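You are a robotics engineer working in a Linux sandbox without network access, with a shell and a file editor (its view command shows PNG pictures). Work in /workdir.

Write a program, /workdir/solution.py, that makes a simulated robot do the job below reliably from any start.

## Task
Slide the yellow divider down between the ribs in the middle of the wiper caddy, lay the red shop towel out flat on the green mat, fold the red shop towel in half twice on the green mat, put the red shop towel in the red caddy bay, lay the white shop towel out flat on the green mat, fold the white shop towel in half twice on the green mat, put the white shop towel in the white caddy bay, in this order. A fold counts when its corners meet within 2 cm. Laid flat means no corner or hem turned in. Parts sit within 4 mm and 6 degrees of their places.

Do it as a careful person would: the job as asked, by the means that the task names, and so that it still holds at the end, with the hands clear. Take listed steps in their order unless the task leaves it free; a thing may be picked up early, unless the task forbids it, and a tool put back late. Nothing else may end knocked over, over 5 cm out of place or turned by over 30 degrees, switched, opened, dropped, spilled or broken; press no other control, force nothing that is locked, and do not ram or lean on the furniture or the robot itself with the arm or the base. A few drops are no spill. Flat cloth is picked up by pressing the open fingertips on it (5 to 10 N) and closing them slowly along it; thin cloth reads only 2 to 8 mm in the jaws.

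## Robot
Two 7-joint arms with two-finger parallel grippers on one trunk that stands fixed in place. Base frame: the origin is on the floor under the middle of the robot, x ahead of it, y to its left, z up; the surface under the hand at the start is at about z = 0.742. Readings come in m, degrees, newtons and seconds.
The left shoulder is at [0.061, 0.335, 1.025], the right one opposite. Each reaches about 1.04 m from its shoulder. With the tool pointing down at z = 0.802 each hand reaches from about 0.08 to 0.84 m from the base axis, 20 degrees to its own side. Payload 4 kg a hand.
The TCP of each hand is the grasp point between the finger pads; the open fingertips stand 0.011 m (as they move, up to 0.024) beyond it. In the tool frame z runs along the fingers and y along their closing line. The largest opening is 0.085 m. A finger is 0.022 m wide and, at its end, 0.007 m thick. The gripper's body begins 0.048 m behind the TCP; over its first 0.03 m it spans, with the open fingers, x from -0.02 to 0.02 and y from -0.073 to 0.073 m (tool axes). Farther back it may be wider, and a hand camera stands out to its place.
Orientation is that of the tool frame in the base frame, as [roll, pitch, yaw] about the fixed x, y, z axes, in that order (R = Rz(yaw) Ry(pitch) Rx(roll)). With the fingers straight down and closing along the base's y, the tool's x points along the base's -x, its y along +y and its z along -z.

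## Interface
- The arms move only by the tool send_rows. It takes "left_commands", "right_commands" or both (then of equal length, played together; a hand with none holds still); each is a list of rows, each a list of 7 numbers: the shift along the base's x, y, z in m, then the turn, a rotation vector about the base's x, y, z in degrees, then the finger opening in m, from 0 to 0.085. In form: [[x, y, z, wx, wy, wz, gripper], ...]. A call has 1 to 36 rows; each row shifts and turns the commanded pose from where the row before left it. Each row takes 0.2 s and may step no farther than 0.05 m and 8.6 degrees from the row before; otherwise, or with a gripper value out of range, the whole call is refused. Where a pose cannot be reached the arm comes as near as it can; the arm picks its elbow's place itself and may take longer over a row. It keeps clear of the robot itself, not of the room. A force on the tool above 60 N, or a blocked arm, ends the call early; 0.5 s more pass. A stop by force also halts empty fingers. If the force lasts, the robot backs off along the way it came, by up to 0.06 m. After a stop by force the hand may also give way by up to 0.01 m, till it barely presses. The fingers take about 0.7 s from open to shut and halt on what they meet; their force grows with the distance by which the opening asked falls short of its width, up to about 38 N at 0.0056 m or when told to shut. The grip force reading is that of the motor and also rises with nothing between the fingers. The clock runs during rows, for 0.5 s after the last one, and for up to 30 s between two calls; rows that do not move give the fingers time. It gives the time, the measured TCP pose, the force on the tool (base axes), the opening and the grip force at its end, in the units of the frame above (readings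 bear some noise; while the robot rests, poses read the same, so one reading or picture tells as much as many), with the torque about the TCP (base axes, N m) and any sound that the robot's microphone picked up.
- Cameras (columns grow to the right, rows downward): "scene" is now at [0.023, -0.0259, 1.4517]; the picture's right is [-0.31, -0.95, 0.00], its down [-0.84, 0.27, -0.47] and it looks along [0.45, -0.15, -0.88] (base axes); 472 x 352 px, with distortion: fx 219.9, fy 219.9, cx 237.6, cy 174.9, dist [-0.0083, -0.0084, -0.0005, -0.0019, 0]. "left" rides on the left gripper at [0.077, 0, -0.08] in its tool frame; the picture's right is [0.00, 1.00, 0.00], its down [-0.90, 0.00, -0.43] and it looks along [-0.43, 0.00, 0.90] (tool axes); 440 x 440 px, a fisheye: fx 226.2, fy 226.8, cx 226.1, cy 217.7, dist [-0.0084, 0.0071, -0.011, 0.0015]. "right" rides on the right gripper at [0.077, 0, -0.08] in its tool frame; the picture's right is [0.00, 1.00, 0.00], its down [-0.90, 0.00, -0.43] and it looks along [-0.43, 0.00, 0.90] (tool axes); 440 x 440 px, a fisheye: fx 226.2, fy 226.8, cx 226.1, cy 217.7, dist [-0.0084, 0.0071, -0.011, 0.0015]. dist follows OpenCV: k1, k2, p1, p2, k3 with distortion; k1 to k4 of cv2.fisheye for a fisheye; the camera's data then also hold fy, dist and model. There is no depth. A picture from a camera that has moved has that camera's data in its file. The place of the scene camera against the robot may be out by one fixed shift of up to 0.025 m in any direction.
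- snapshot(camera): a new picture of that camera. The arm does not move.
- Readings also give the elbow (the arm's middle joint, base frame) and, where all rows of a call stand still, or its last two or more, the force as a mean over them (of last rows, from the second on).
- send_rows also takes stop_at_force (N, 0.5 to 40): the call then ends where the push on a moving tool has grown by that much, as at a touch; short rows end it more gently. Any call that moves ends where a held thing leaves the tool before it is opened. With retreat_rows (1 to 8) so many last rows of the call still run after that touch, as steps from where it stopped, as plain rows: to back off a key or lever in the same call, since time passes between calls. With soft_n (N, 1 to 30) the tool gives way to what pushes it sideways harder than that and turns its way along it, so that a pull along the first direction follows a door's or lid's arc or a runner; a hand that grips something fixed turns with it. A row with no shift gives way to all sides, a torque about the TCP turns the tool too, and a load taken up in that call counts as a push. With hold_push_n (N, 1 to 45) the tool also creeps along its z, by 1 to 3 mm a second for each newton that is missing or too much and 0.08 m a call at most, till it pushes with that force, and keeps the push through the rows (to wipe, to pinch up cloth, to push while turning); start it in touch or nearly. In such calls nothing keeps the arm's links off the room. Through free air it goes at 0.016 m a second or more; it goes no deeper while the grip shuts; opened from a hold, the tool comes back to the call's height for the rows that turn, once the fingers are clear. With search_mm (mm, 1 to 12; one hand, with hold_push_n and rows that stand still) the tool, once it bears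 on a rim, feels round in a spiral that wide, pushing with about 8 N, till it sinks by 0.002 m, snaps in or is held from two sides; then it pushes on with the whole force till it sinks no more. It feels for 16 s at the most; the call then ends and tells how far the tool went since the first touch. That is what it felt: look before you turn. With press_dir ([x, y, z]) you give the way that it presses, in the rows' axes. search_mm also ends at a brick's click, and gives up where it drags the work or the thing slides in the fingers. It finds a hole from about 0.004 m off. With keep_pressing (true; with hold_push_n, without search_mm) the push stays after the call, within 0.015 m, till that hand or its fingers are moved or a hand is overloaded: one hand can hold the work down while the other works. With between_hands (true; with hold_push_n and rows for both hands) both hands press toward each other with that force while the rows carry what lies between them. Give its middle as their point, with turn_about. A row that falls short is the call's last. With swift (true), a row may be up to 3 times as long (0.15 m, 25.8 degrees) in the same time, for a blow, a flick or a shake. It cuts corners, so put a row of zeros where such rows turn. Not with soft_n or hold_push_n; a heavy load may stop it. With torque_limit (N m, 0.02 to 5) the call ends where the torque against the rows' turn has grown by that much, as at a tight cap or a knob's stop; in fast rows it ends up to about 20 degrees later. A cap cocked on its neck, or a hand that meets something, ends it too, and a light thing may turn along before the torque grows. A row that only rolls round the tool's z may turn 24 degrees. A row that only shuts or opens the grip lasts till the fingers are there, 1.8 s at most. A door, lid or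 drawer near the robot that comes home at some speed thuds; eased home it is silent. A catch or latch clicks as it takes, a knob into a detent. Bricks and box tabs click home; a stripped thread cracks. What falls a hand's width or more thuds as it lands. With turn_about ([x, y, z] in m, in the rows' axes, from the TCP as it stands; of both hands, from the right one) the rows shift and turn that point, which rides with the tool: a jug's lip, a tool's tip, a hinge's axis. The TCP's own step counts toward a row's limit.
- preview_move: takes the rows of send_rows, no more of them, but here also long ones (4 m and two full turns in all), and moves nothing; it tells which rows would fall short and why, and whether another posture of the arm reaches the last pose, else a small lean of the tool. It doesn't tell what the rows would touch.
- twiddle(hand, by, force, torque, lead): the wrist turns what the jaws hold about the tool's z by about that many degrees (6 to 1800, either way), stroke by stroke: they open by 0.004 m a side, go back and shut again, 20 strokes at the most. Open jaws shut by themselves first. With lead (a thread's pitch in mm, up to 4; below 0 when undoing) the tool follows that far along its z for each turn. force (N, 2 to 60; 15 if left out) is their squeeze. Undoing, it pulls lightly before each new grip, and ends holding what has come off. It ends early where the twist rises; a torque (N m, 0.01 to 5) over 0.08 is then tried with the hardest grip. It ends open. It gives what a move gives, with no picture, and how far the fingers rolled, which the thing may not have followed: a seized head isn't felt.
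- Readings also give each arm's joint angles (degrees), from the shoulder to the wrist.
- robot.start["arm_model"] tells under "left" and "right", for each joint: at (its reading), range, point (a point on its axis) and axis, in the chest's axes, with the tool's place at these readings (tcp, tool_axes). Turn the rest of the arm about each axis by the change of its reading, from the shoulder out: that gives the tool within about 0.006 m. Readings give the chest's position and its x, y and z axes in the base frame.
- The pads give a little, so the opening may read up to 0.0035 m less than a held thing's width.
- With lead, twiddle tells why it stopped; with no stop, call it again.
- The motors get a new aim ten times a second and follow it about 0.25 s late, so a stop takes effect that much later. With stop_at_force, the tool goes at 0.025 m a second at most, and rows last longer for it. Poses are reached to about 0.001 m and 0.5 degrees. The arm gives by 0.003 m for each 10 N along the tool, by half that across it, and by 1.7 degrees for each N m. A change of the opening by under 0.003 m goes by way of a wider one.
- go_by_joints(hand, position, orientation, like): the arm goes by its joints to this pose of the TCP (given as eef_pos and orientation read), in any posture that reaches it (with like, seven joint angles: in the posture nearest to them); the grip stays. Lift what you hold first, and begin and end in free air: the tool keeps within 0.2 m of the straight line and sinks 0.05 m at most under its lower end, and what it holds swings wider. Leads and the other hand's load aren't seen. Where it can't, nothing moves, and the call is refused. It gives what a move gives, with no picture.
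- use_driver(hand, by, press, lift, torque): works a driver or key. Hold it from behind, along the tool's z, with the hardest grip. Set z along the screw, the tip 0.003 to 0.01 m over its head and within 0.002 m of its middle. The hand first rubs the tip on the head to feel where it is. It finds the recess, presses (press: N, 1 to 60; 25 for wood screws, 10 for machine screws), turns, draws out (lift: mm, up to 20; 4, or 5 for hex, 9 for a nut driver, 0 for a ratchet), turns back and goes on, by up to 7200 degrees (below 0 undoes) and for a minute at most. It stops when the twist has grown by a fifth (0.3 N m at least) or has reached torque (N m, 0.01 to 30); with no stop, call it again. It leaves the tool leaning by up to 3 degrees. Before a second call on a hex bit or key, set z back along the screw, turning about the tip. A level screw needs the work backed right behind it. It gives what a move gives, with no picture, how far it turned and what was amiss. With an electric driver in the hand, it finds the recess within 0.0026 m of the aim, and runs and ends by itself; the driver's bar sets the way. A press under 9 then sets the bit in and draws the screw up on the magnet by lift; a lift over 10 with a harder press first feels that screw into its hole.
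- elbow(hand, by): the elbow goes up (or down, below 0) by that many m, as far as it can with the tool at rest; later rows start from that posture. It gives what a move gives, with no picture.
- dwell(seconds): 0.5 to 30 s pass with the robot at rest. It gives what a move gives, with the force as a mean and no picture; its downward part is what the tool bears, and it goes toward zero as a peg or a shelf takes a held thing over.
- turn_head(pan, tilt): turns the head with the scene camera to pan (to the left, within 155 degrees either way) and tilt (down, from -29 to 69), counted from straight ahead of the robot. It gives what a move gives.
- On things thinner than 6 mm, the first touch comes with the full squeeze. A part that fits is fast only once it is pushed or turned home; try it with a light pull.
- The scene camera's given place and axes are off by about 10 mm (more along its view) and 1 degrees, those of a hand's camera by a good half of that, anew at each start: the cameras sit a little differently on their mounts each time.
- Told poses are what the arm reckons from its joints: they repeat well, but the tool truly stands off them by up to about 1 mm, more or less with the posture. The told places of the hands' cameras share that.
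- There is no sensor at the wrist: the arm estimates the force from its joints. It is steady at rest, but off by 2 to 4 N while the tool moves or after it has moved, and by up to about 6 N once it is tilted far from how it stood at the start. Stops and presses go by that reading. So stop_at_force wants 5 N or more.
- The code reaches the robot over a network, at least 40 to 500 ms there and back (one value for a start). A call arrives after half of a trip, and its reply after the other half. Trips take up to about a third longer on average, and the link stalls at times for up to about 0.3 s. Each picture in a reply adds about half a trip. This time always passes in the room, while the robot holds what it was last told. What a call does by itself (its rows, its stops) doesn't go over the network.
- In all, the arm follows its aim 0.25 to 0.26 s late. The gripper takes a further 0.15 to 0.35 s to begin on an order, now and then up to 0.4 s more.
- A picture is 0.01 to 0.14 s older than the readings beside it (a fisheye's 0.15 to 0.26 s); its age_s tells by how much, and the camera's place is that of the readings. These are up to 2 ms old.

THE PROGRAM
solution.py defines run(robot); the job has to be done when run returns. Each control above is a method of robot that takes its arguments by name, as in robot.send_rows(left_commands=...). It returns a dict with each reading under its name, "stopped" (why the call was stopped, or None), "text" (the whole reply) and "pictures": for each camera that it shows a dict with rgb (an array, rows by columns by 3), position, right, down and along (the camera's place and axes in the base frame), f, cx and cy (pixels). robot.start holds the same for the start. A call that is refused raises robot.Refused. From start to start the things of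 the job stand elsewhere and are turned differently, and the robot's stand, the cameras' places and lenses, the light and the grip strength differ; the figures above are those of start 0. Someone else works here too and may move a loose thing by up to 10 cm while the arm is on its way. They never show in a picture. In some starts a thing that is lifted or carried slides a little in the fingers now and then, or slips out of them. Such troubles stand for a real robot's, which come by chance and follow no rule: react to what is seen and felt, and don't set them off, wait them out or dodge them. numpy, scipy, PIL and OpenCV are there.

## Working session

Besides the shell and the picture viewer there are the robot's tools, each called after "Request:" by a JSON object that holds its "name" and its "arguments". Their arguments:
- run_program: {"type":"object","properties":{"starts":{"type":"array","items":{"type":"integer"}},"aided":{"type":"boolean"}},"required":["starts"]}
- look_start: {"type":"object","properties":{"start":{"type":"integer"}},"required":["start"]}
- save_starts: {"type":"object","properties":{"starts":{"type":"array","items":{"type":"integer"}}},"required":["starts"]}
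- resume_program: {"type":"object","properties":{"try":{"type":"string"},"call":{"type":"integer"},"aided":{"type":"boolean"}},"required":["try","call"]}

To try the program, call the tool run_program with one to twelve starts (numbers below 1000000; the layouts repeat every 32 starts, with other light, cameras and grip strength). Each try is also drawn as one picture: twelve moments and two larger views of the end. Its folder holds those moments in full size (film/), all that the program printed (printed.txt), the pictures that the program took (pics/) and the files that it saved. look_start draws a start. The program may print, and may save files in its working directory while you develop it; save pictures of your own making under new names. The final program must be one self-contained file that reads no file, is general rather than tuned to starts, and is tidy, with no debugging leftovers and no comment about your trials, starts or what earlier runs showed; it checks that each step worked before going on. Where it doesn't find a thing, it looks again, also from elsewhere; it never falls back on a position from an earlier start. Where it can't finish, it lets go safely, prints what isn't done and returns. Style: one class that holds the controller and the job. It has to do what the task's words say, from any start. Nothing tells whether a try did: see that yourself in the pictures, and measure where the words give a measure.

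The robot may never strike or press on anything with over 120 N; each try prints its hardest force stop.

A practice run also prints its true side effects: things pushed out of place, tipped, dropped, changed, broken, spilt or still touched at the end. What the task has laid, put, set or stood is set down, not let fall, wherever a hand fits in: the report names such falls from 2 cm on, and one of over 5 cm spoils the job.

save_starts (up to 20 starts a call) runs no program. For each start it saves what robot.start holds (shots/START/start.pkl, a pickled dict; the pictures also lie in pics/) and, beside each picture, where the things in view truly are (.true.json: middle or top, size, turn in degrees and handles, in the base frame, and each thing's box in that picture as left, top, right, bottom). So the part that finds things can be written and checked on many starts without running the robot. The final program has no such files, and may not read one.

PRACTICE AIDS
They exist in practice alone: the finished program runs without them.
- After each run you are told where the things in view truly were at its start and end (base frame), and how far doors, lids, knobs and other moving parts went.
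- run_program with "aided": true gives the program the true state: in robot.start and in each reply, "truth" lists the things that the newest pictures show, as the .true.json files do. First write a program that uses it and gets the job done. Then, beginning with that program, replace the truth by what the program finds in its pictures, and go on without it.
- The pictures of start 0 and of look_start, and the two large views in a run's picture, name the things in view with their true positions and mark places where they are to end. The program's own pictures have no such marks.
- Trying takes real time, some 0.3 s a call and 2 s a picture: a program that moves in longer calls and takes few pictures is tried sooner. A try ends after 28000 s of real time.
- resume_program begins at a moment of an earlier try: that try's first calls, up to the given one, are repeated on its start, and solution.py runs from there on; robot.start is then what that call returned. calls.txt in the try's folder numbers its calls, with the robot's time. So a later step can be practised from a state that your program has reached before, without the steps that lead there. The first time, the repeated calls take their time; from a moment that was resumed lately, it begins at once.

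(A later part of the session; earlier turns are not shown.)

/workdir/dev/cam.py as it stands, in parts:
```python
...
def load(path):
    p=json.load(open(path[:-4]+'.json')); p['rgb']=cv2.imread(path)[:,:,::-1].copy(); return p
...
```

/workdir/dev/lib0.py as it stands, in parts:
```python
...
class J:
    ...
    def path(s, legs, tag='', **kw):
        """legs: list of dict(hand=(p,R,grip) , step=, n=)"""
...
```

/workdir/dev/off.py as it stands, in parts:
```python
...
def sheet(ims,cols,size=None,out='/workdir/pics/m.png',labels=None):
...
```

```bash
cd /workdir && ls dev runs | tr '\n' ' ' | fold -w 200; ls runs/072_start14 | grep -n "drawn\|carry"; cat dev/off.py; cat hv.py; python3 -c "import mujoco" ; nproc
```

```text
dev: args.py b1.py b2.py b3.py cam.py colors.py corn.py devbase.py dt.py dv.py e1.py e10.py e11.py e12.py e13.py e14.py e15.py e16.py e17.py e18.py e19.py e2.py e20.py e21.py e22.py e23.py e24.py e25.
py e26.py e27.py e28.py e29.py e3.py e30.py e31.py e32.py e33.py e34.py e35.py e36.py e37.py e38.py e39.py e4.py e40.py e41.py e42.py e43.py e44.py e5.py e50.py e6.py e60.py e7.py e8.py e9.py ed.py f2
lib.py f2v.py fl.py lib0.py lu.py mkstate.py mock.py mock2.py off.py p1.py ph2.py phase.py reach.py scoop.py seq.py shear.py state.py tab.py tv.py which.py zz.py  runs: 002_start1 004_start0 005_start
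0 006_start1 006_start5 007_start1 008_start1 009_start0 009_start1 009_start13 009_start17 009_start5 009_start9 010_start0 010_start2 010_start23 010_start30 010_start7 010_start8 011_start0 011_sta
rt11 011_start2 011_start21 011_start22 011_start3 011_start7 011_start8 012_start0 012_start21 012_start23 012_start3 012_start6 012_start8 013_start0 013_start21 013_start23 013_start3 013_start6 01
3_start8 014_start0 014_start21 014_start23 014_start3 014_start6 014_start8 015_start1 015_start15 015_start2 015_start21 015_start23 015_start3 015_start4 015_start8 016_start2 017_start0 017_start1
 017_start15 017_start18 017_start2 017_start23 017_start3 017_start6 017_start8 017_start9 018_start4 019_start4 020_start4 021_start4 022_start4 023_start0 023_start1 023_start14 023_start15 023_sta
rt18 023_start2 023_start21 023_start23 023_start3 023_start6 023_start8 023_start9 024_start0 025_start0 025_start1 025_start14 025_start15 025_start18 025_start2 025_start21 025_start23 025_start3 0
25_start6 025_start8 025_start9 026_start4 027_start2 028_start2 029_start2 030_start2 031_start2 032_start2 033_start2 034_start2 035_start2 036_start2 037_start2 038_start2 039_start2 040_start2 041
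_start2 042_start2 043_start2 044_start2 045_start2 046_start2 047_start0 047_start1 047_start14 047_start15 047_start18 047_start2 047_start21 047_start23 047_start3 047_start6 047_start8 047_start9 
048_start2 049_start2 050_start2 051_start2 052_start2 053_start2 054_start2 055_start2 056_start2 057_start2 058_start2 059_start2 060_start2 061_start2 062_start2 063_start2 064_start2 065_start2 06
6_start2 067_start2 068_start2 069_start2 070_start0 070_start1 070_start14 070_start15 070_start18 070_start2 070_start21 070_start23 070_start3 070_start6 070_start8 070_start9 071_start1 072_start0
 072_start1 072_start14 072_start15 072_start18 072_start2 072_start21 072_start23 072_start3 072_start6 072_start8 072_start9 34:v0101_right_drawn_in.pkl
35:v0102_left_drawn_in.pkl
36:v0108_left_drawn_in.pkl
37:v0109_right_carry.pkl
38:v0111_right_carry.pkl
"""Offline access to the job class."""
import glob, pickle, sys, numpy as np, cv2
np.set_printoptions(precision=4, suppress=True, linewidth=200)
ns={}
exec(compile(''.join(open(f).read() for f in sorted(glob.glob('/workdir/src/[0-8]*.py'))),'src','exec'),ns)
globals().update({k:v for k,v in ns.items() if not k.startswith('__')})
class R: pass
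def job(start=0):
    r=R(); r.start=pickle.load(open(f'/workdir/shots/{start}/start.pkl','rb')); return TowelJob(r)
def loadv(path):
    d=pickle.load(open(path,'rb')); j=job(); j.mount_error=dict(d['mount']); j.mat=d['mat']; j.caddy=d['caddy']; j.now=d['now']; j.aim=d['aim']
    return j,j.view_of(d['camera'],d)
def sheet(ims,cols,size=None,out='/workdir/pics/m.png',labels=None):
    ims=[np.clip(i,0,255).astype(np.uint8) for i in ims]
    if size: ims=[cv2.resize(i,(size,int(size*i.shape[0]/i.shape[1])),interpolation=cv2.INTER_AREA if i.shape[1]>size else cv2.INTER_CUBIC) for i in ims]
    h=max(i.shape[0] for i in ims); w=max(i.shape[1] for i in ims)
    W=np.zeros((h*((len(ims)+cols-1)//cols),w*cols,3),np.uint8)
    for k,i in enumerate(ims):
        i=np.ascontiguousarray(i)
        if labels: cv2.putText(i,str(labels[k]),(2,12),0,0.42,(255,255,0),1,cv2.LINE_AA)
        W[h*(k//cols):h*(k//cols)+i.shape[0],w*(k%cols):w*(k%cols)+i.shape[1]]=i
    cv2.imwrite(out,W[:,:,::-1])
# hv.py run_dir pattern cols [crop] : contact sheet of the saved hand views
import sys; sys.path.insert(0,'/workdir/dev')
from off import *
d,pat,cols=sys.argv[1],sys.argv[2],int(sys.argv[3])
ims=[];lab=[]
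for f in sorted(glob.glob(f'/workdir/runs/{d}/v*.pkl')):
    if not any(p in f for p in pat.split(',')): continue
    v=pickle.load(open(f,'rb')); im=np.asarray(v['rgb'])
    if 'look' in f: im=cv2.resize(im[0:300,70:370],(380,380),interpolation=cv2.INTER_CUBIC)
    else: im=im[60:440,30:410]
    ims.append(im); lab.append(f.split('/v')[-1][:4])
sheet(ims,cols,labels=lab)
2
```

```bash
cd /workdir && cat dev/scoop.py | head -60; head -c 2500 dev/f2lib.py; grep -l "beyond\|scoop" dev/e*.py; ls -la --time-style=full-iso dev/e2[5-9].py dev/e3*.py dev/e4*.py | awk '{print $7,$9}' | cut -c1-5,19- | tr '\n' ' '
```

```text
def scoop(j, hand, edge, way, yaw, gap=0.045, beyond=0.005, push=10.0, t=0.0028, step=0.005, most=14.0, advance=0.0, tip=0.007):
    heading = j.unit(way)
    inner = edge + (gap - beyond) * heading
    def pose(g, height=0.0):
        lean = min(np.degrees(np.arcsin(min(t / (g + tip), 1.0))), most)
        p = np.r_[inner + advance * (1 - g / gap) * heading, MAT_Z + 0.003 + height, yaw, -lean * heading, g]
        p[:3] -= j.rotation(p).apply([0.0, 0.0, j.fingertip(g)]) + g / 2 * np.r_[np.cos(np.radians(lean)) * heading, np.sin(np.radians(lean))]
        p[2] += t
        return p
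    j.fly(**{hand: pose(gap, 0.02)})
    j.move({hand: pose(gap), 'step': 0.007})
    gaps = np.arange(gap - step, 0.0029, -step)
    j.attempt({hand: pose(gap), 'rows': 5}, *({hand: pose(g)} for g in gaps), {hand: j.altered(pose(gaps[-1]), gap=0.0), 'rows': 3}, hold_push_n=push, press_dir=[0, 0, -1])
    a = f"{1000 * j.gap(hand):.1f}/{j.now[hand + '_grasp_force']:.0f}N"
    eased = j.altered(j.aim[hand], z=j.measured(hand)[2] + 0.001, gap=0.0)
    j.let_go({hand: eased, 'rows': 2})
    for _ in range(2):
        if j.now[hand + '_grasp_force'] < 13:
            j.attempt({hand: j.altered(eased, gap=j.gap(hand) + 0.0032)}, {hand: eased, 'rows': 3})
    j.aim[hand][6] = 0.0
    return a, pose

def trial(j, hand, edge, way, yaw, **kw):
    a, pose = scoop(j, hand, edge, way, yaw, **kw)
    b = f"{1000 * j.gap(hand):.1f}/{j.now[hand + '_grasp_force']:.0f}N"
    low = j.aim[hand].copy()
    j.attempt({hand: j.altered(low, by=np.r_[0.008 * j.unit(way), 0.03]), 'step': 0.012}, {'rows': 1})
    c = f"{1000 * j.gap(hand):.1f}/{j.now[hand + '_grasp_force']:.0f}N"
    tag = 'up'; state(j, hand, tag)
    j.log('  STATE', way, kw, a, b, c)
    j.attempt({hand: j.altered(low, by=[0, 0, 0.004]), 'step': 0.012})
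    g = kw.get('gap', 0.045)
    j.let_go({hand: pose(g + 0.01, 0.006), 'rows': 4, 'ramp': True}, {hand: pose(g + 0.01, 0.04), 'step': 0.02})
def state(j, hand, tag): j.shoot(hand)

def truth(j, colour, tag, cam='scene'):
    if cam == 'scene': j.robot.snapshot(camera='scene')
    else: j.shoot(cam)
    t = j.T(colour + ' shop towel'); c = np.array(t['own_corners'])
    d = sorted(1000 * np.linalg.norm(a - b) for a, b in itertools.combinations(c, 2))
    tip = j.tip_of(j.measured('right'))
    j.log('   PHASE', tag, 'max %.0f' % d[-1], 'rel tip', ' '.join(str((1000 * (p - [tip[0], tip[1], MAT_Z])).round().astype(int)) for p in c), 'tipz %.0f' % (1000 * (tip[2] - MAT_Z)), 'top', t['top_z'], 'open', t['lies_open'])
    return c

def fold2(j, colour, outline, gap=0.07, push=20.0, shift=(0.0, 0.0), tilt=35.0, end_h=0.008, place=None, pull=0.0, drag=0.0):
    h = 'right'
    c = j.corners_of(outline)
    along = j.bearing(c[0] + c[1] - c[2] - c[3])
    at = j.box_of(outline)[0] + shift[0] * j.unit(along - 90) + shift[1] * j.unit(along)
    grasp = j.touching(h, at, [along - 90], gap)
    j.pinch(colour, outline, {h: grasp}, push)
    truth(j, colour, 'pinched', h)
    drop = (TOWEL_SIDE - gap) / 2
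    heading = j.mat[2] - 90
    place = (j.on_mat(0.0, 0.0) if place is None else place) + (0.075 - gap / 2) * j.unit(heading)
    def pose(ahead, height, lean=0.0, gap=0.0):
        return {h: j.reach(h, [*(place + ahead * j.unit(heading)), TOUCH_Z + height], j.mat[2], gap, lean * j.unit(heading))}
    j.carry({**j.raised([h], drop + 0.03), 'step': 0.02}, {**pose(-drop - 0.022 - drag, drop + 0.03), 'step': 0.02}, {'rows': 3})
    truth(j, colour, 'hanging', h)
    j.carry({**pose(-drop - 0.012 - pull - drag, drop + 0.002), 'step': 0.02}, {**pose(-drop / 2 - pull - drag / 2, drop / 2 + 0.01, tilt / 2), 'step': 0.015})
    truth(j, colour, 'half', h)
    j.carry({**pose(-0.015, 0.025, tilt), 'step': 0.015}, {**pose(0.0, end_h, tilt), 'step': 0.01})
    truth(j, colour, 'laid', h)
    j.let_go({**pose(0.0, end_h + 0.003, tilt, 0.022), 'rows': 3, 'ramp': True})
    j.let_go({**pose(0.045 * np.sin(np.radians(tilt + 10)), end_h + 0.003 + 0.045 * np.cos(np.radians(tilt + 10)), tilt, 0.022), 'step': 0.01})

def stow2(j, colour, outline, gap=0.045, beyond=0.008, push=12.0, tilt=30.0, end_tilt=15.0, over=0.055, aside=0.0):
    h = 'right'
    _, _, near, far = j.corners_of(outline)
    outward = j.bearing(far - near) - 90
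    fold = (near + far) / 2 + aside * j.unit(outward + 90)
    at = fold + (j.depth_in(outline, fold) + beyond - gap / 2) * j.unit(outward)
    grasp = j.touching(h, at, [outward + 90], gap, tilt=3.0 * j.unit(outward))
    j.pinch(coloudev/e25.py
dev/e26.py
dev/e28.py
dev/e31.py
dev/e34.py
dev/e35.py
dev/e38.py
dev/e39.py
01:09 dev/e25.py 01:13 dev/e26.py 01:16 dev/e27.py 01:19 dev/e28.py 01:51 dev/e29.py 17:28 dev/e3.py 02:48 dev/e30.py 02:59 dev/e31.py 03:08 dev/e32.py 03:23 dev/e33.py 03:37 dev/e34.py 05:10 dev/e35.py 04:00 dev/e36.py 04:59 dev/e37.py 04:33 dev/e38.py 04:39 dev/e39.py 17:32 dev/e4.py 04:43 dev/e40.py 04:47 dev/e41.py 04:53 dev/e42.py 04:59 dev/e43.py 05:10 dev/e44.py 
```

```bash
cd /workdir && python3 - <<'EOF'
import sys; sys.path.insert(0,'dev')
from off import *
ims=[];lab=[]
for s in (14,15,0):
    fs=sorted(glob.glob(f'runs/072_start{s}/v*drawn_in*'))[:2]+sorted(glob.glob(f'runs/072_start{s}/v*carry*'))[1:2]
    for f in fs:
        v=pickle.load(open(f,'rb')); ims.append(np.asarray(v['rgb'])); lab.append(f[14:34])
sheet(ims,3,labels=lab)
EOF
```

```text
(no output)
```

View /workdir/pics/m.png

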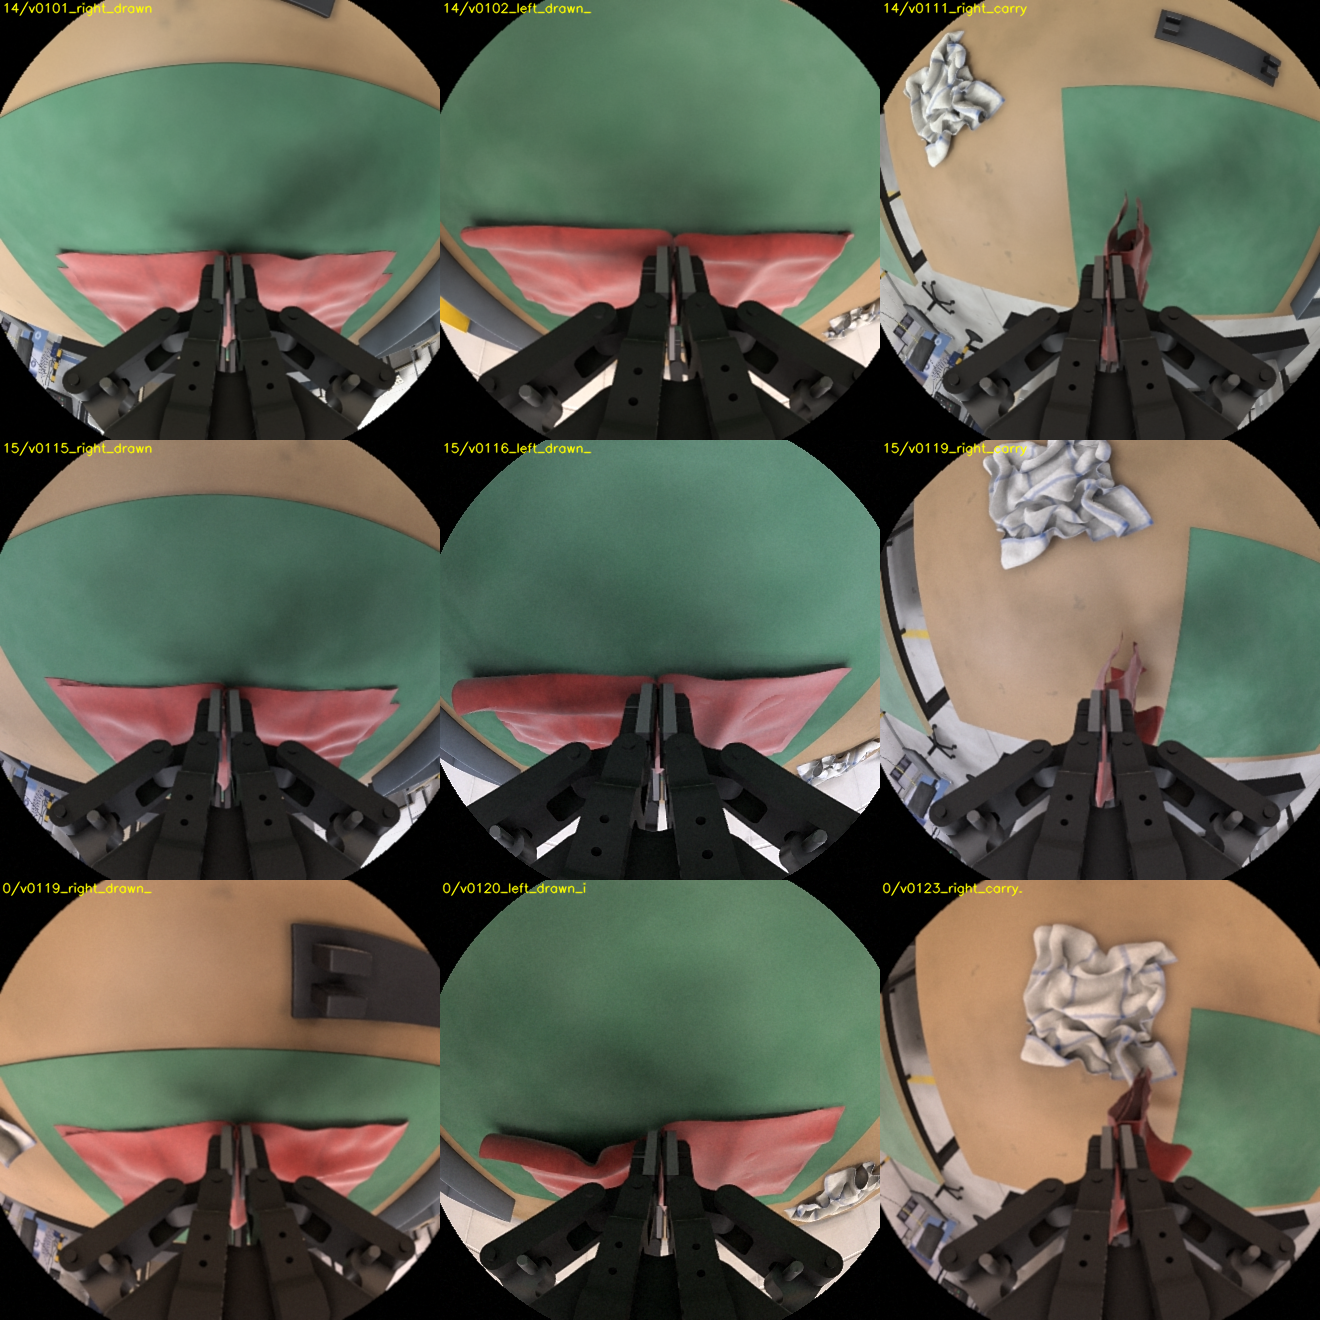

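```bash
cd /workdir && for f in 25 26 27 28; do echo "--- e$f"; cat dev/e$f.py; done; for r in runs/02[6-9]_* runs/03[0-4]_*; do echo == $r $(stat -c %y $r/log.txt | cut -c12-16); grep -h "STATE\|PHASE" $r/log.txt | cut -c1-190; done
```

```text
--- e25

def classic(j, colour, o, gap=0.045, beyond=0.006, push=12.0, insets=(0.016, 0.02), tilt=35.0, short=0.04, apex=0.085, lean0=3.0, open_to=0.03, drift=True, stretch=0.002, end_h=0.012):
    c = j.corners_of(o)
    c = min((np.roll(c, -k, axis=0) for k in range(4)), key=lambda c: (c[2] + c[3] - c[0] - c[1]) @ -j.unit(147))
    # c[0], c[1]: moving end; c[2], c[3]: still end
    if (c[0] - c[1]) @ j.unit(57) < 0: c = c[[1, 0, 3, 2]]
    move = {'left': c[0], 'right': c[1]}; still = {'left': c[3], 'right': c[2]}
    along = j.bearing(c[0] - c[1]); heading = j.unit(along + 90)
    along2 = j.bearing(c[3] - c[2]); heading2 = j.unit(along2 + 90)
    j.log('STATE along', along, along2, j.sides_of(c))
    def state(tag):
        j.shoot('left')
        a = np.array(j.T(colour + ' shop towel')['own_corners'])
        u, v = 1000 * (a[:, :2] - c[3]) @ heading2, 1000 * (a[:, :2] - c[3]) @ j.unit(along2)
        l = j.tip_of(j.measured('left'))
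        d = max(np.linalg.norm(p - q) for p, q in itertools.combinations(a, 2))
        j.log('  STATE', tag, 'head', u.round(), 'out', v.round(), 'z', (1000 * a[:, 2] - 742).round(), 'max %.0f' % (1000 * d), 'tip', np.round([1000 * (l[:2] - c[3]) @ heading2, 1000 * (l[:2] - c[3]) @ j.unit(along2), 1000 * l[2] - 742]), 'gaps %.1f %.1f' % (1000 * j.gap('left'), 1000 * j.gap('right')))
    grasps, starts, ends = {}, {}, {}
    for hand, inset in zip(HANDS, insets):
        edge = move[hand] - SIDE[hand] * inset * j.unit(along)
        edge = edge - j.depth_in(o, edge) * heading if abs(j.depth_in(o, edge)) < 0.006 else edge
        at = edge + (gap / 2 - beyond) * heading
        grasps[hand] = j.touching(hand, at, [along - 90 + 270 * SIDE[hand]], gap, tilt=-lean0 * heading)
        ends[hand] = still[hand] - SIDE[hand] * (inset - stretch) * j.unit(along2) - short * heading2
    j.pinch(colour, o, grasps, push, (gap / 2 - 0.003) * heading * drift)
    starts = {h: j.tip_of(j.aim[h])[:2] for h in HANDS}
    state('pinched')
    def poses(s, height, lean, opening=0.0, more=0.0):
        a = along + s * (along2 - along)
        return {h: j.reach(h, [*(starts[h] + s * (ends[h] - starts[h]) + more * heading2), TOUCH_Z + height], a - 90 + 270 * SIDE[h], opening, lean * j.unit(a + 90)) for h in HANDS}
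    j.carry({**poses(0.04, 0.025, 0), 'step': 0.01}, {**poses(0.2, 0.7 * apex, 0), 'step': 0.015}, {**poses(0.45, apex, 5), 'step': 0.015})
    state('top')
    j.carry({**poses(0.62, 0.9 * apex, 0.5 * tilt), 'step': 0.015}, {**poses(0.85, 0.55 * apex, 0.85 * tilt), 'step': 0.015}, {**poses(1.0, end_h, tilt), 'step': 0.01})
    state('laid')
    j.let_go({**poses(1.0, end_h + 0.006, tilt, open_to), 'rows': 4, 'ramp': True})
    state('opened')
    j.let_go({**poses(1.0, end_h + 0.012, tilt, open_to, 0.03), 'step': 0.008})
    state('drawn')
    j.let_go({**poses(1.0, end_h + 0.05, tilt, open_to, 0.06), 'step': 0.01})
    state('out')

def run(robot):
    j, k = resumed(robot)
    j.colour = colour = 'red'
    j.log('STATE', ARGS)
    try:
        o = j.towel_in(j.shoot('right'), colour)
        classic(j, colour, o, **ARGS)
        j.fly(**{h: j.altered(j.aim[h], z=MAT_Z + 0.15) for h in HANDS}); j.shoot('right'); corners_log(j, colour, 'F2')
    except Exception:
        j.log(traceback.format_exc())
--- e26

def classic(j, colour, o, gap=0.045, beyond=0.006, push=12.0, aside=0.0, tilt=35.0, short=0.04, apex=0.085, lean0=3.0, open_to=0.04, drift=True, end_h=0.012, hand='right', turn=-90):
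    c = j.corners_of(o)
    c = min((np.roll(c, -k, axis=0) for k in range(4)), key=lambda c: (c[2] + c[3] - c[0] - c[1]) @ -j.unit(147))
    if (c[0] - c[1]) @ j.unit(57) < 0: c = c[[1, 0, 3, 2]]
    along = j.bearing(c[0] - c[1]); heading = j.unit(along + 90)
    along2 = j.bearing(c[3] - c[2]); heading2 = j.unit(along2 + 90)
    j.log('STATE along', along, along2, j.sides_of(c))
    def state(tag):
        j.shoot(hand)
        a = np.array(j.T(colour + ' shop towel')['own_corners'])
        u, v = 1000 * (a[:, :2] - c[3]) @ heading2, 1000 * (a[:, :2] - c[3]) @ j.unit(along2)
        l = j.tip_of(j.measured(hand))
        d = max(np.linalg.norm(p - q) for p, q in itertools.combinations(a, 2))
        j.log('  STATE', tag, 'head', u.round(), 'out', v.round(), 'z', (1000 * a[:, 2] - 742).round(), 'max %.0f' % (1000 * d), 'tip', np.round([1000 * (l[:2] - c[3]) @ heading2, 1000 * (l[:2] - c[3]) @ j.unit(along2), 1000 * l[2] - 742]), 'gaps %.1f' % (1000 * j.gap(hand)))
    edge = (c[0] + c[1]) / 2 + aside * j.unit(along)
    edge = edge - j.depth_in(o, edge) * heading if abs(j.depth_in(o, edge)) < 0.006 else edge
    at = edge + (gap / 2 - beyond) * heading
    grasp = j.touching(hand, at, [along - 90 + turn], gap, tilt=-lean0 * heading)
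    end = (c[2] + c[3]) / 2 + aside * j.unit(along2) - short * heading2
    j.pinch(colour, o, {hand: grasp}, push, (gap / 2 - 0.003) * heading * drift)
    start = j.tip_of(j.aim[hand])[:2]
    state('pinched')
    def poses(s, height, lean, opening=0.0, more=0.0):
        a = along + s * (along2 - along)
        return {hand: j.reach(hand, [*(start + s * (end - start) + more * heading2), TOUCH_Z + height], a - 90 + turn, opening, lean * j.unit(a + 90))}
    j.carry({**poses(0.04, 0.025, 0), 'step': 0.01}, {**poses(0.2, 0.7 * apex, 0), 'step': 0.015}, {**poses(0.45, apex, 5), 'step': 0.015})
    state('top')
    j.carry({**poses(0.62, 0.9 * apex, 0.5 * tilt), 'step': 0.015}, {**poses(0.85, 0.55 * apex, 0.85 * tilt), 'step': 0.015}, {**poses(1.0, end_h, tilt), 'step': 0.01})
    state('laid')
    j.let_go({**poses(1.0, end_h + 0.008, tilt, open_to), 'rows': 4, 'ramp': True})
    state('opened')
    j.let_go({**poses(1.0, end_h + 0.012, tilt, open_to, 0.03), 'step': 0.008})
    state('drawn')
    j.let_go({**poses(1.0, end_h + 0.05, tilt - 10, open_to, 0.05), 'step': 0.01})
    state('out')

def run(robot):
    j, k = resumed(robot)
    j.colour = colour = 'red'
    j.log('STATE', ARGS)
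    try:
        o = j.towel_in(j.shoot('right'), colour)
        classic(j, colour, o, **ARGS)
        j.look('right', j.looking_at('right', j.on_mat(-0.05, 0.03), 0.25)); corners_log(j, colour, 'F2')
    except Exception:
        j.log(traceback.format_exc())
--- e27

def run(robot):
    j, k = resumed(robot)
    j.colour = colour = 'red'
    global PHASES
    PHASES = None
    try:
        o = j.towel_in(j.shoot('right'), colour)
        far_left, near_left, near_right, far_right = j.corners_of(o)
        ends = (far_left + near_left) / 2, (far_right + near_right) / 2
        spacing = j.lift_by_line(colour, o, ends, (0.014, 0.014), 90, PINCH_GAP, FOLD_PUSH)
        place = j.on_mat(-0.04, 0.0)
        j.lay_folded(place, j.mat[2] + 90, 90, spacing + 0.007, PINCH_GAP)
        o = j.locate_towel(colour, place); corners_log(j, colour, 'F1')
        j.log('STATE', j.corners_of(o).round(4).tolist())
        j.robot.dwell(seconds=0.5)
    except Exception:
        j.log(traceback.format_exc())
--- e28

def classic(j, colour, o, gap=0.045, beyond=0.006, push=12.0, aside=0.05, tilt=35.0, short=0.04, apex=0.085, lean0=3.0, open_to=0.04, drift=1.0, end_h=0.012, hand='right', turn=-90, twist=0.0, over=0.0):
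    still, _, near, corner = j.corners_of(o)
    way = j.bearing(still - corner); heading = j.unit(way); out = j.unit(way - 90)
    j.log('STATE way', way, j.sides_of(j.corners_of(o)))
    def state(tag):
        j.shoot(hand)
        a = np.array(j.T(colour + ' shop towel')['own_corners'])
        u, v = 1000 * (a[:, :2] - still) @ heading, 1000 * (a[:, :2] - still) @ out
        l = j.tip_of(j.measured(hand))
        d = max(np.linalg.norm(p - q) for p, q in itertools.combinations(a, 2))
        j.log('  STATE', tag, 'head', u.round(), 'out', v.round(), 'z', (1000 * a[:, 2] - 742).round(), 'max %.0f' % (1000 * d), 'tip', np.round([1000 * (l[:2] - still) @ heading, 1000 * (l[:2] - still) @ out, 1000 * l[2] - 742]), 'gap %.1f' % (1000 * j.gap(hand)))
    edge = corner + aside * j.unit(j.bearing(near - corner))
    edge = edge - j.depth_in(o, edge) * heading
    at = edge + (gap / 2 - beyond) * heading
    grasp = j.touching(hand, at, [way - 180 + turn + twist], gap, tilt=-lean0 * heading)
    end = still + ((edge - corner) @ out + over) * out - short * heading
    j.pinch(colour, o, {hand: grasp}, push, (gap / 2 - 0.003) * heading * drift)
    start = j.tip_of(j.aim[hand])[:2]
    state('pinched')
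    def poses(s, height, lean, opening=0.0, more=0.0):
        return {hand: j.reach(hand, [*(start + s * (end - start) + more * heading), TOUCH_Z + height], way - 180 + turn + twist * (1 - 2 * s), opening, lean * heading)}
    j.carry({**poses(0.04, 0.025, 0), 'step': 0.01}, {**poses(0.2, 0.7 * apex, 0), 'step': 0.015}, {**poses(0.45, apex, tilt / 7), 'step': 0.015})
    state('top')
    j.carry({**poses(0.62, 0.9 * apex, 0.5 * tilt), 'step': 0.015}, {**poses(0.85, 0.55 * apex, 0.85 * tilt), 'step': 0.015}, {**poses(1.0, end_h, tilt), 'step': 0.01})
    state('laid')
    j.let_go({**poses(1.0, end_h + 0.008, tilt, open_to), 'rows': 4, 'ramp': True})
    state('opened')
    j.let_go({**poses(1.0, end_h + 0.012, tilt, open_to, 0.03), 'step': 0.008}, {**poses(1.0, end_h + 0.05, tilt - 10, open_to, 0.045), 'step': 0.01})
    state('out')

def run(robot):
    j, k = resumed(robot)
    j.colour = colour = 'red'
    j.log('STATE', ARGS)
    try:
        o = j.towel_in(j.shoot('right'), colour)
        classic(j, colour, o, **ARGS)
        j.look('right', j.looking_at('right', j.on_mat(-0.04, 0.07), 0.22)); corners_log(j, colour, 'F2')
    except Exception:
        j.log(traceback.format_exc())
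== runs/026_start4 21:26
   PHASE pinched max 239 rel tip [-92 106   1] [ -52 -122    3] [ -62 -127    1] [-86 111   1] tipz 2 top 0.777 open 0.42
   PHASE lifted max 43 rel tip [-75  -6  17] [-54 -44  18] [-64 -47  17] [-67 -11  14] tipz 134 top 0.903 open 0.09
   PHASE hanging max 28 rel tip [-68  -8  26] [-55 -33  28] [-67 -34  26] [-61 -13  24] tipz 147 top 0.917 open 0.08
   PHASE half max 51 rel tip [-80  86   1] [-58  40   1] [-69  41   1] [-66  70   0] tipz 69 top 0.837 open 0.2
   PHASE laid max 28 rel tip [-80 111   1] [-57  95   1] [-73 106   1] [-69 114   1] tipz 11 top 0.775 open 0.23
   PHASE opened max 29 rel tip [-82 112   1] [-58  95   1] [-74 107   1] [-71 115   1] tipz 14 top 0.776 open 0.25
   PHASE withdrawn max 29 rel tip [-81 145   1] [-57 128   1] [-73 140   1] [-70 148   1] tipz 46 top 0.776 open 0.25
   PHASE folded max 29 rel tip [-81 138   1] [-57 121   1] [-73 133   1] [-70 141   1] tipz 288 top 0.776 open 0.25
   PHASE taken max 27 rel tip [-86 105   1] [-61  94   1] [-76 108   1] [-73 112   1] tipz 2 top 0.774 open 0.22
   PHASE lined max 27 rel tip [-82 111   1] [-55 110   1] [-69 121   1] [-69 119   2] tipz 13 top 0.778 open 0.23
   PHASE over max 30 rel tip [-82  95   1] [-52  96   1] [-68 107   1] [-67 104   2] tipz 58 top 0.821 open 0.21
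   PHASE middle max 18 rel tip [-83  88  10] [-69  97  15] [-76  97  19] [-69  95  18] tipz 47 top 0.81 open 0.2
   PHASE laid max 20 rel tip [-82 110   5] [-66 122   3] [-74 124   3] [-67 120   4] tipz 11 top 0.782 open 0.25
   PHASE opened max 20 rel tip [-82 111   4] [-66 123   3] [-74 124   3] [-67 121   4] tipz 14 top 0.782 open 0.25
   PHASE stowed max 20 rel tip [-82 128   4] [-66 140   3] [-74 141   3] [-67 138   4] tipz 159 top 0.782 open 0.26
== runs/027_start2 21:37
   PHASE pinched  | l [-122   23    1] [127  24   2] d=249 z=2 | r [-127  -14    2] [131 -10   1] d=258 z=2 spacing 263 top 0.769
   PHASE hanging  | l [ 3 27 24] [12 15 20] d=16 z=150 | r [-5 -4 15] [  1 -15  16] d=13 z=147 spacing 265 top 0.903
   PHASE stretched  | l [ 0 20 31] [ 9  8 24] d=17 z=155 | r [-6 -2 23] [  2 -10  28] d=12 z=156 spacing 274 top 0.91
   PHASE half  | l [71 20  1] [82  7  3] d=17 z=78 | r [71 -5  1] [74 -9  1] d=5 z=78 spacing 273 top 0.832
   PHASE laid  | l [121  22   1] [129  11   3] d=14 z=10 | r [131  -2   1] [128  -7   1] d=6 z=7 spacing 274 top 0.761
   PHASE withdrawn  | l [149  16   1] [156   5   3] d=13 z=43 | r [158  -4   1] [154 -11   1] d=8 z=41 spacing 277 top 0.759
== runs/028_start2 21:57
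== runs/029_start2 22:00
   PHASE pinched  | l [-128   19    1] [128  31   2] d=256 z=3 | r [-129  -20    4] [128  -8   1] d=257 z=2 spacing 259 top 0.763
   PHASE hanging  | l [ 1 23 18] [ 6 23 19] d=5 z=150 | r [ -2 -12  19] [  3 -13  18] d=5 z=149 spacing 261 top 0.904
   PHASE stretched  | l [-1 18 24] [ 6 19 22] d=7 z=154 | r [-8 -7 24] [ 1 -8 25] d=9 z=155 spacing 269 top 0.91
   PHASE half  | l [73 18  1] [82 19  2] d=9 z=76 | r [ 73 -10   1] [76 -8  1] d=4 z=77 spacing 267 top 0.832
   PHASE laid  | l [128  18   1] [130  22   2] d=5 z=8 | r [124 -11   1] [127  -8   1] d=4 z=8 spacing 268 top 0.763
   PHASE withdrawn  | l [154  17   1] [156  21   2] d=5 z=42 | r [152 -11   1] [154  -8   1] d=4 z=42 spacing 268 top 0.758
== runs/030_start2 22:11
   PHASE hanging red d [ 12.  55. 287. 296. 297. 307.] rel [-128   83   26] [108 -96  10] [140 -65  44] [-120   77   31] top 0.914 open 0.13
   PHASE laid red d [ 10.  30. 295. 299. 302. 307.] rel [-128   85    1] [133 -67   1] [121 -94   1] [-125   76    4] top 0.762 open 0.5
   PHASE F1 red d [  9.  29. 295. 299. 302. 306.] rel [-128   84    1] [133 -68   1] [121 -94   1] [-125   76    3] top 0.756 open 0.51
   PHASE hanging red d [16. 39. 45. 49. 53. 56.] rel [-32 -12   1] [17 -6  5] [20 -6 21] [-5 24 30] top 0.918 open 0.09
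   PHASE laid red d [17. 20. 32. 32. 35. 51.] rel [-10  -9   1] [ 21 -10   7] [ 6 -2 10] [-18  22   1] top 0.774 open 0.26
   PHASE F2 red d [18. 20. 32. 33. 37. 53.] rel [-10  -8   1] [ 22 -12   6] [ 7 -2 10] [-19  22   1] top 0.775 open 0.28
   PHASE lined red d [14. 29. 35. 37. 54. 59.] rel [-12  -9   1] [24 -5 -1] [16 -8  9] [-28  23   1] top 0.779 open 0.26
   PHASE laid red d [10. 17. 23. 50. 54. 70.] rel [ 24 -11   3] [10 -4  3] [ 2 -9  6] [-36  25   3] top 0.782 open 0.27
   PHASE stowed red d [10. 17. 23. 50. 54. 70.] rel [ 24 -12   3] [10 -4  3] [ 2 -9  6] [-36  25   3] top 0.77 open 0.3
== runs/031_start2 22:23
   PHASE pinched max 245 rel tip [ 50 127   1] [  47 -116    1] [  49 -112    1] [ 53 129   2] tipz 2 top 0.785 open 0.41
   PHASE hanging max 56 rel tip [75 13 20] [21 -2 14] [ 45 -12  25] [57 19 17] tipz 140 top 0.901 open 0.1
   PHASE half max 51 rel tip [77 82  1] [26 82  4] [40 63  6] [55 97  1] tipz 73 top 0.837 open 0.21
   PHASE laid max 46 rel tip [ 78 118   1] [ 32 122   1] [ 47 111   1] [ 56 127   3] tipz 11 top 0.78 open 0.26
   PHASE folded max 46 rel tip [ 78 138   1] [ 32 143   1] [ 47 131   1] [ 56 148   3] tipz 288 top 0.778 open 0.27
== runs/032_start2 23:45
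   PHASE hanging red d [  4.   9. 294. 297. 297. 300.] rel [-128   80   28] [122 -82  20] [128 -78  25] [-124   80   29] top 0.912 open 0.11
   PHASE laid red d [  2.   2. 297. 298. 298. 299.] rel [-126   80    1] [126 -79   1] [126 -81   1] [-126   81    3] top 0.76 open 0.52
   PHASE F1 red d [  1.   2. 297. 297. 298. 298.] rel [-125   80    1] [126 -79   1] [125 -81   2] [-125   81    2] top 0.758 open 0.52
   PHASE hanging red d [20. 25. 26. 29. 33. 41.] rel [-6 -4  7] [ 18 -12   8] [ 6 13 26] [-18   3  22] top 0.911 open 0.08
   PHASE laid red d [10. 12. 22. 23. 29. 38.] rel [4 7 1] [20 -9  2] [-7  2  2] [-17  -1   1] top 0.773 open 0.26
   PHASE F2 red d [ 8. 13. 22. 23. 30. 37.] rel [4 8 1] [20 -8  2] [-8  2  2] [-16   0   1] top 0.764 open 0.29
   PHASE lined red d [ 6. 19. 25. 25. 36. 41.] rel [-8  7  1] [12 22  3] [ -1 -17   1] [ -2 -11   1] top 0.774 open 0.27
   PHASE laid red d [14. 22. 24. 27. 35. 50.] rel [-2 11  3] [20 13  6] [-17 -21   3] [-1 -3  3] top 0.775 open 0.26
   PHASE stowed red d [14. 22. 23. 26. 34. 49.] rel [-2 10  3] [20 12  5] [-17 -20   3] [-1 -4  3] top 0.769 open 0.28
== runs/033_start2 23:51
  STATE before 0.045 6 0.013 0.005 long [ 147. -148. -148.  148.] across [73. 63. 62. 70.] len01 296 len32 296 gaps 45.2 44.8
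  STATE closed long [ 134. -139. -133.  128.] across [76. 64. 64. 73.] len01 273 len32 261 gaps 8.8 9.5
  STATE before 0.045 10 0.013 0.005 long [ 146. -148. -146.  144.] across [71. 63. 62. 69.] len01 295 len32 290 gaps 45.2 45.5
  STATE closed long [ 132. -139. -134.  127.] across [76. 64. 66. 74.] len01 270 len32 261 gaps 8.8 9.5
  STATE before 0.045 14 0.013 0.005 long [ 142. -150. -146.  141.] across [73. 61. 62. 70.] len01 292 len32 287 gaps 45.2 44.5
  STATE closed long [ 124. -142. -134.  124.] across [78. 63. 66. 73.] len01 266 len32 258 gaps 9.5 11.5
  STATE before 0.045 10 0.005 0.005 long [ 135. -152. -145.  139.] across [74. 61. 64. 66.] len01 288 len32 284 gaps 44.5 45.2
  STATE closed long [ 114. -147. -133.  119.] across [82. 52. 66. 72.] len01 262 len32 252 gaps 8.8 9.2
== runs/034_start2 00:04
  STATE pinched head [ 119. -120. -117.  119.] out [  9. -11. -10.   6.] z [-2. -2. -2. -0.] max 240 sp 116 gaps 2.0 2.9
  STATE 40 head [ 108. -117. -110.  107.] out [ 10. -14.  -7.   7.] z [-37. -37. -37. -35.] max 226 sp 119 gaps 2.0 2.9
  STATE 90 head [ 66. -77. -73.  66.] out [ 10. -14.  -7.   6.] z [-86. -86. -86. -85.] max 145 sp 119 gaps 2.0 2.9
  STATE 150 head [ 10.  -4. -13.  21.] out [  7. -22.  -7.   2.] z [-121. -130. -118. -114.] max 38 sp 119 gaps 2.0 2.9
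  STATE hanging head [  6.  -4. -11.  14.] out [  7. -22.  -7.  -0.] z [-121. -130. -117. -116.] max 32 sp 121 gaps 2.0 2.9
  STATE laid head [-117. -127. -117.  -92.] out [  7. -21.  -4.   6.] z [-9. -9. -9. -9.] max 44 sp 121 gaps 2.0 2.9
  STATE released head [-145. -156. -146. -121.] out [  7. -21.  -5.   6.] z [-45. -45. -45. -45.] max 44 sp 123 gaps 21.2 21.2
   PHASE F2 red d [12. 19. 24. 27. 30. 44.] rel [ 3 10  1] [ 14 -18   1] [ 4 -2  1] [-21   9   1] top 0.765 open 0.28
```

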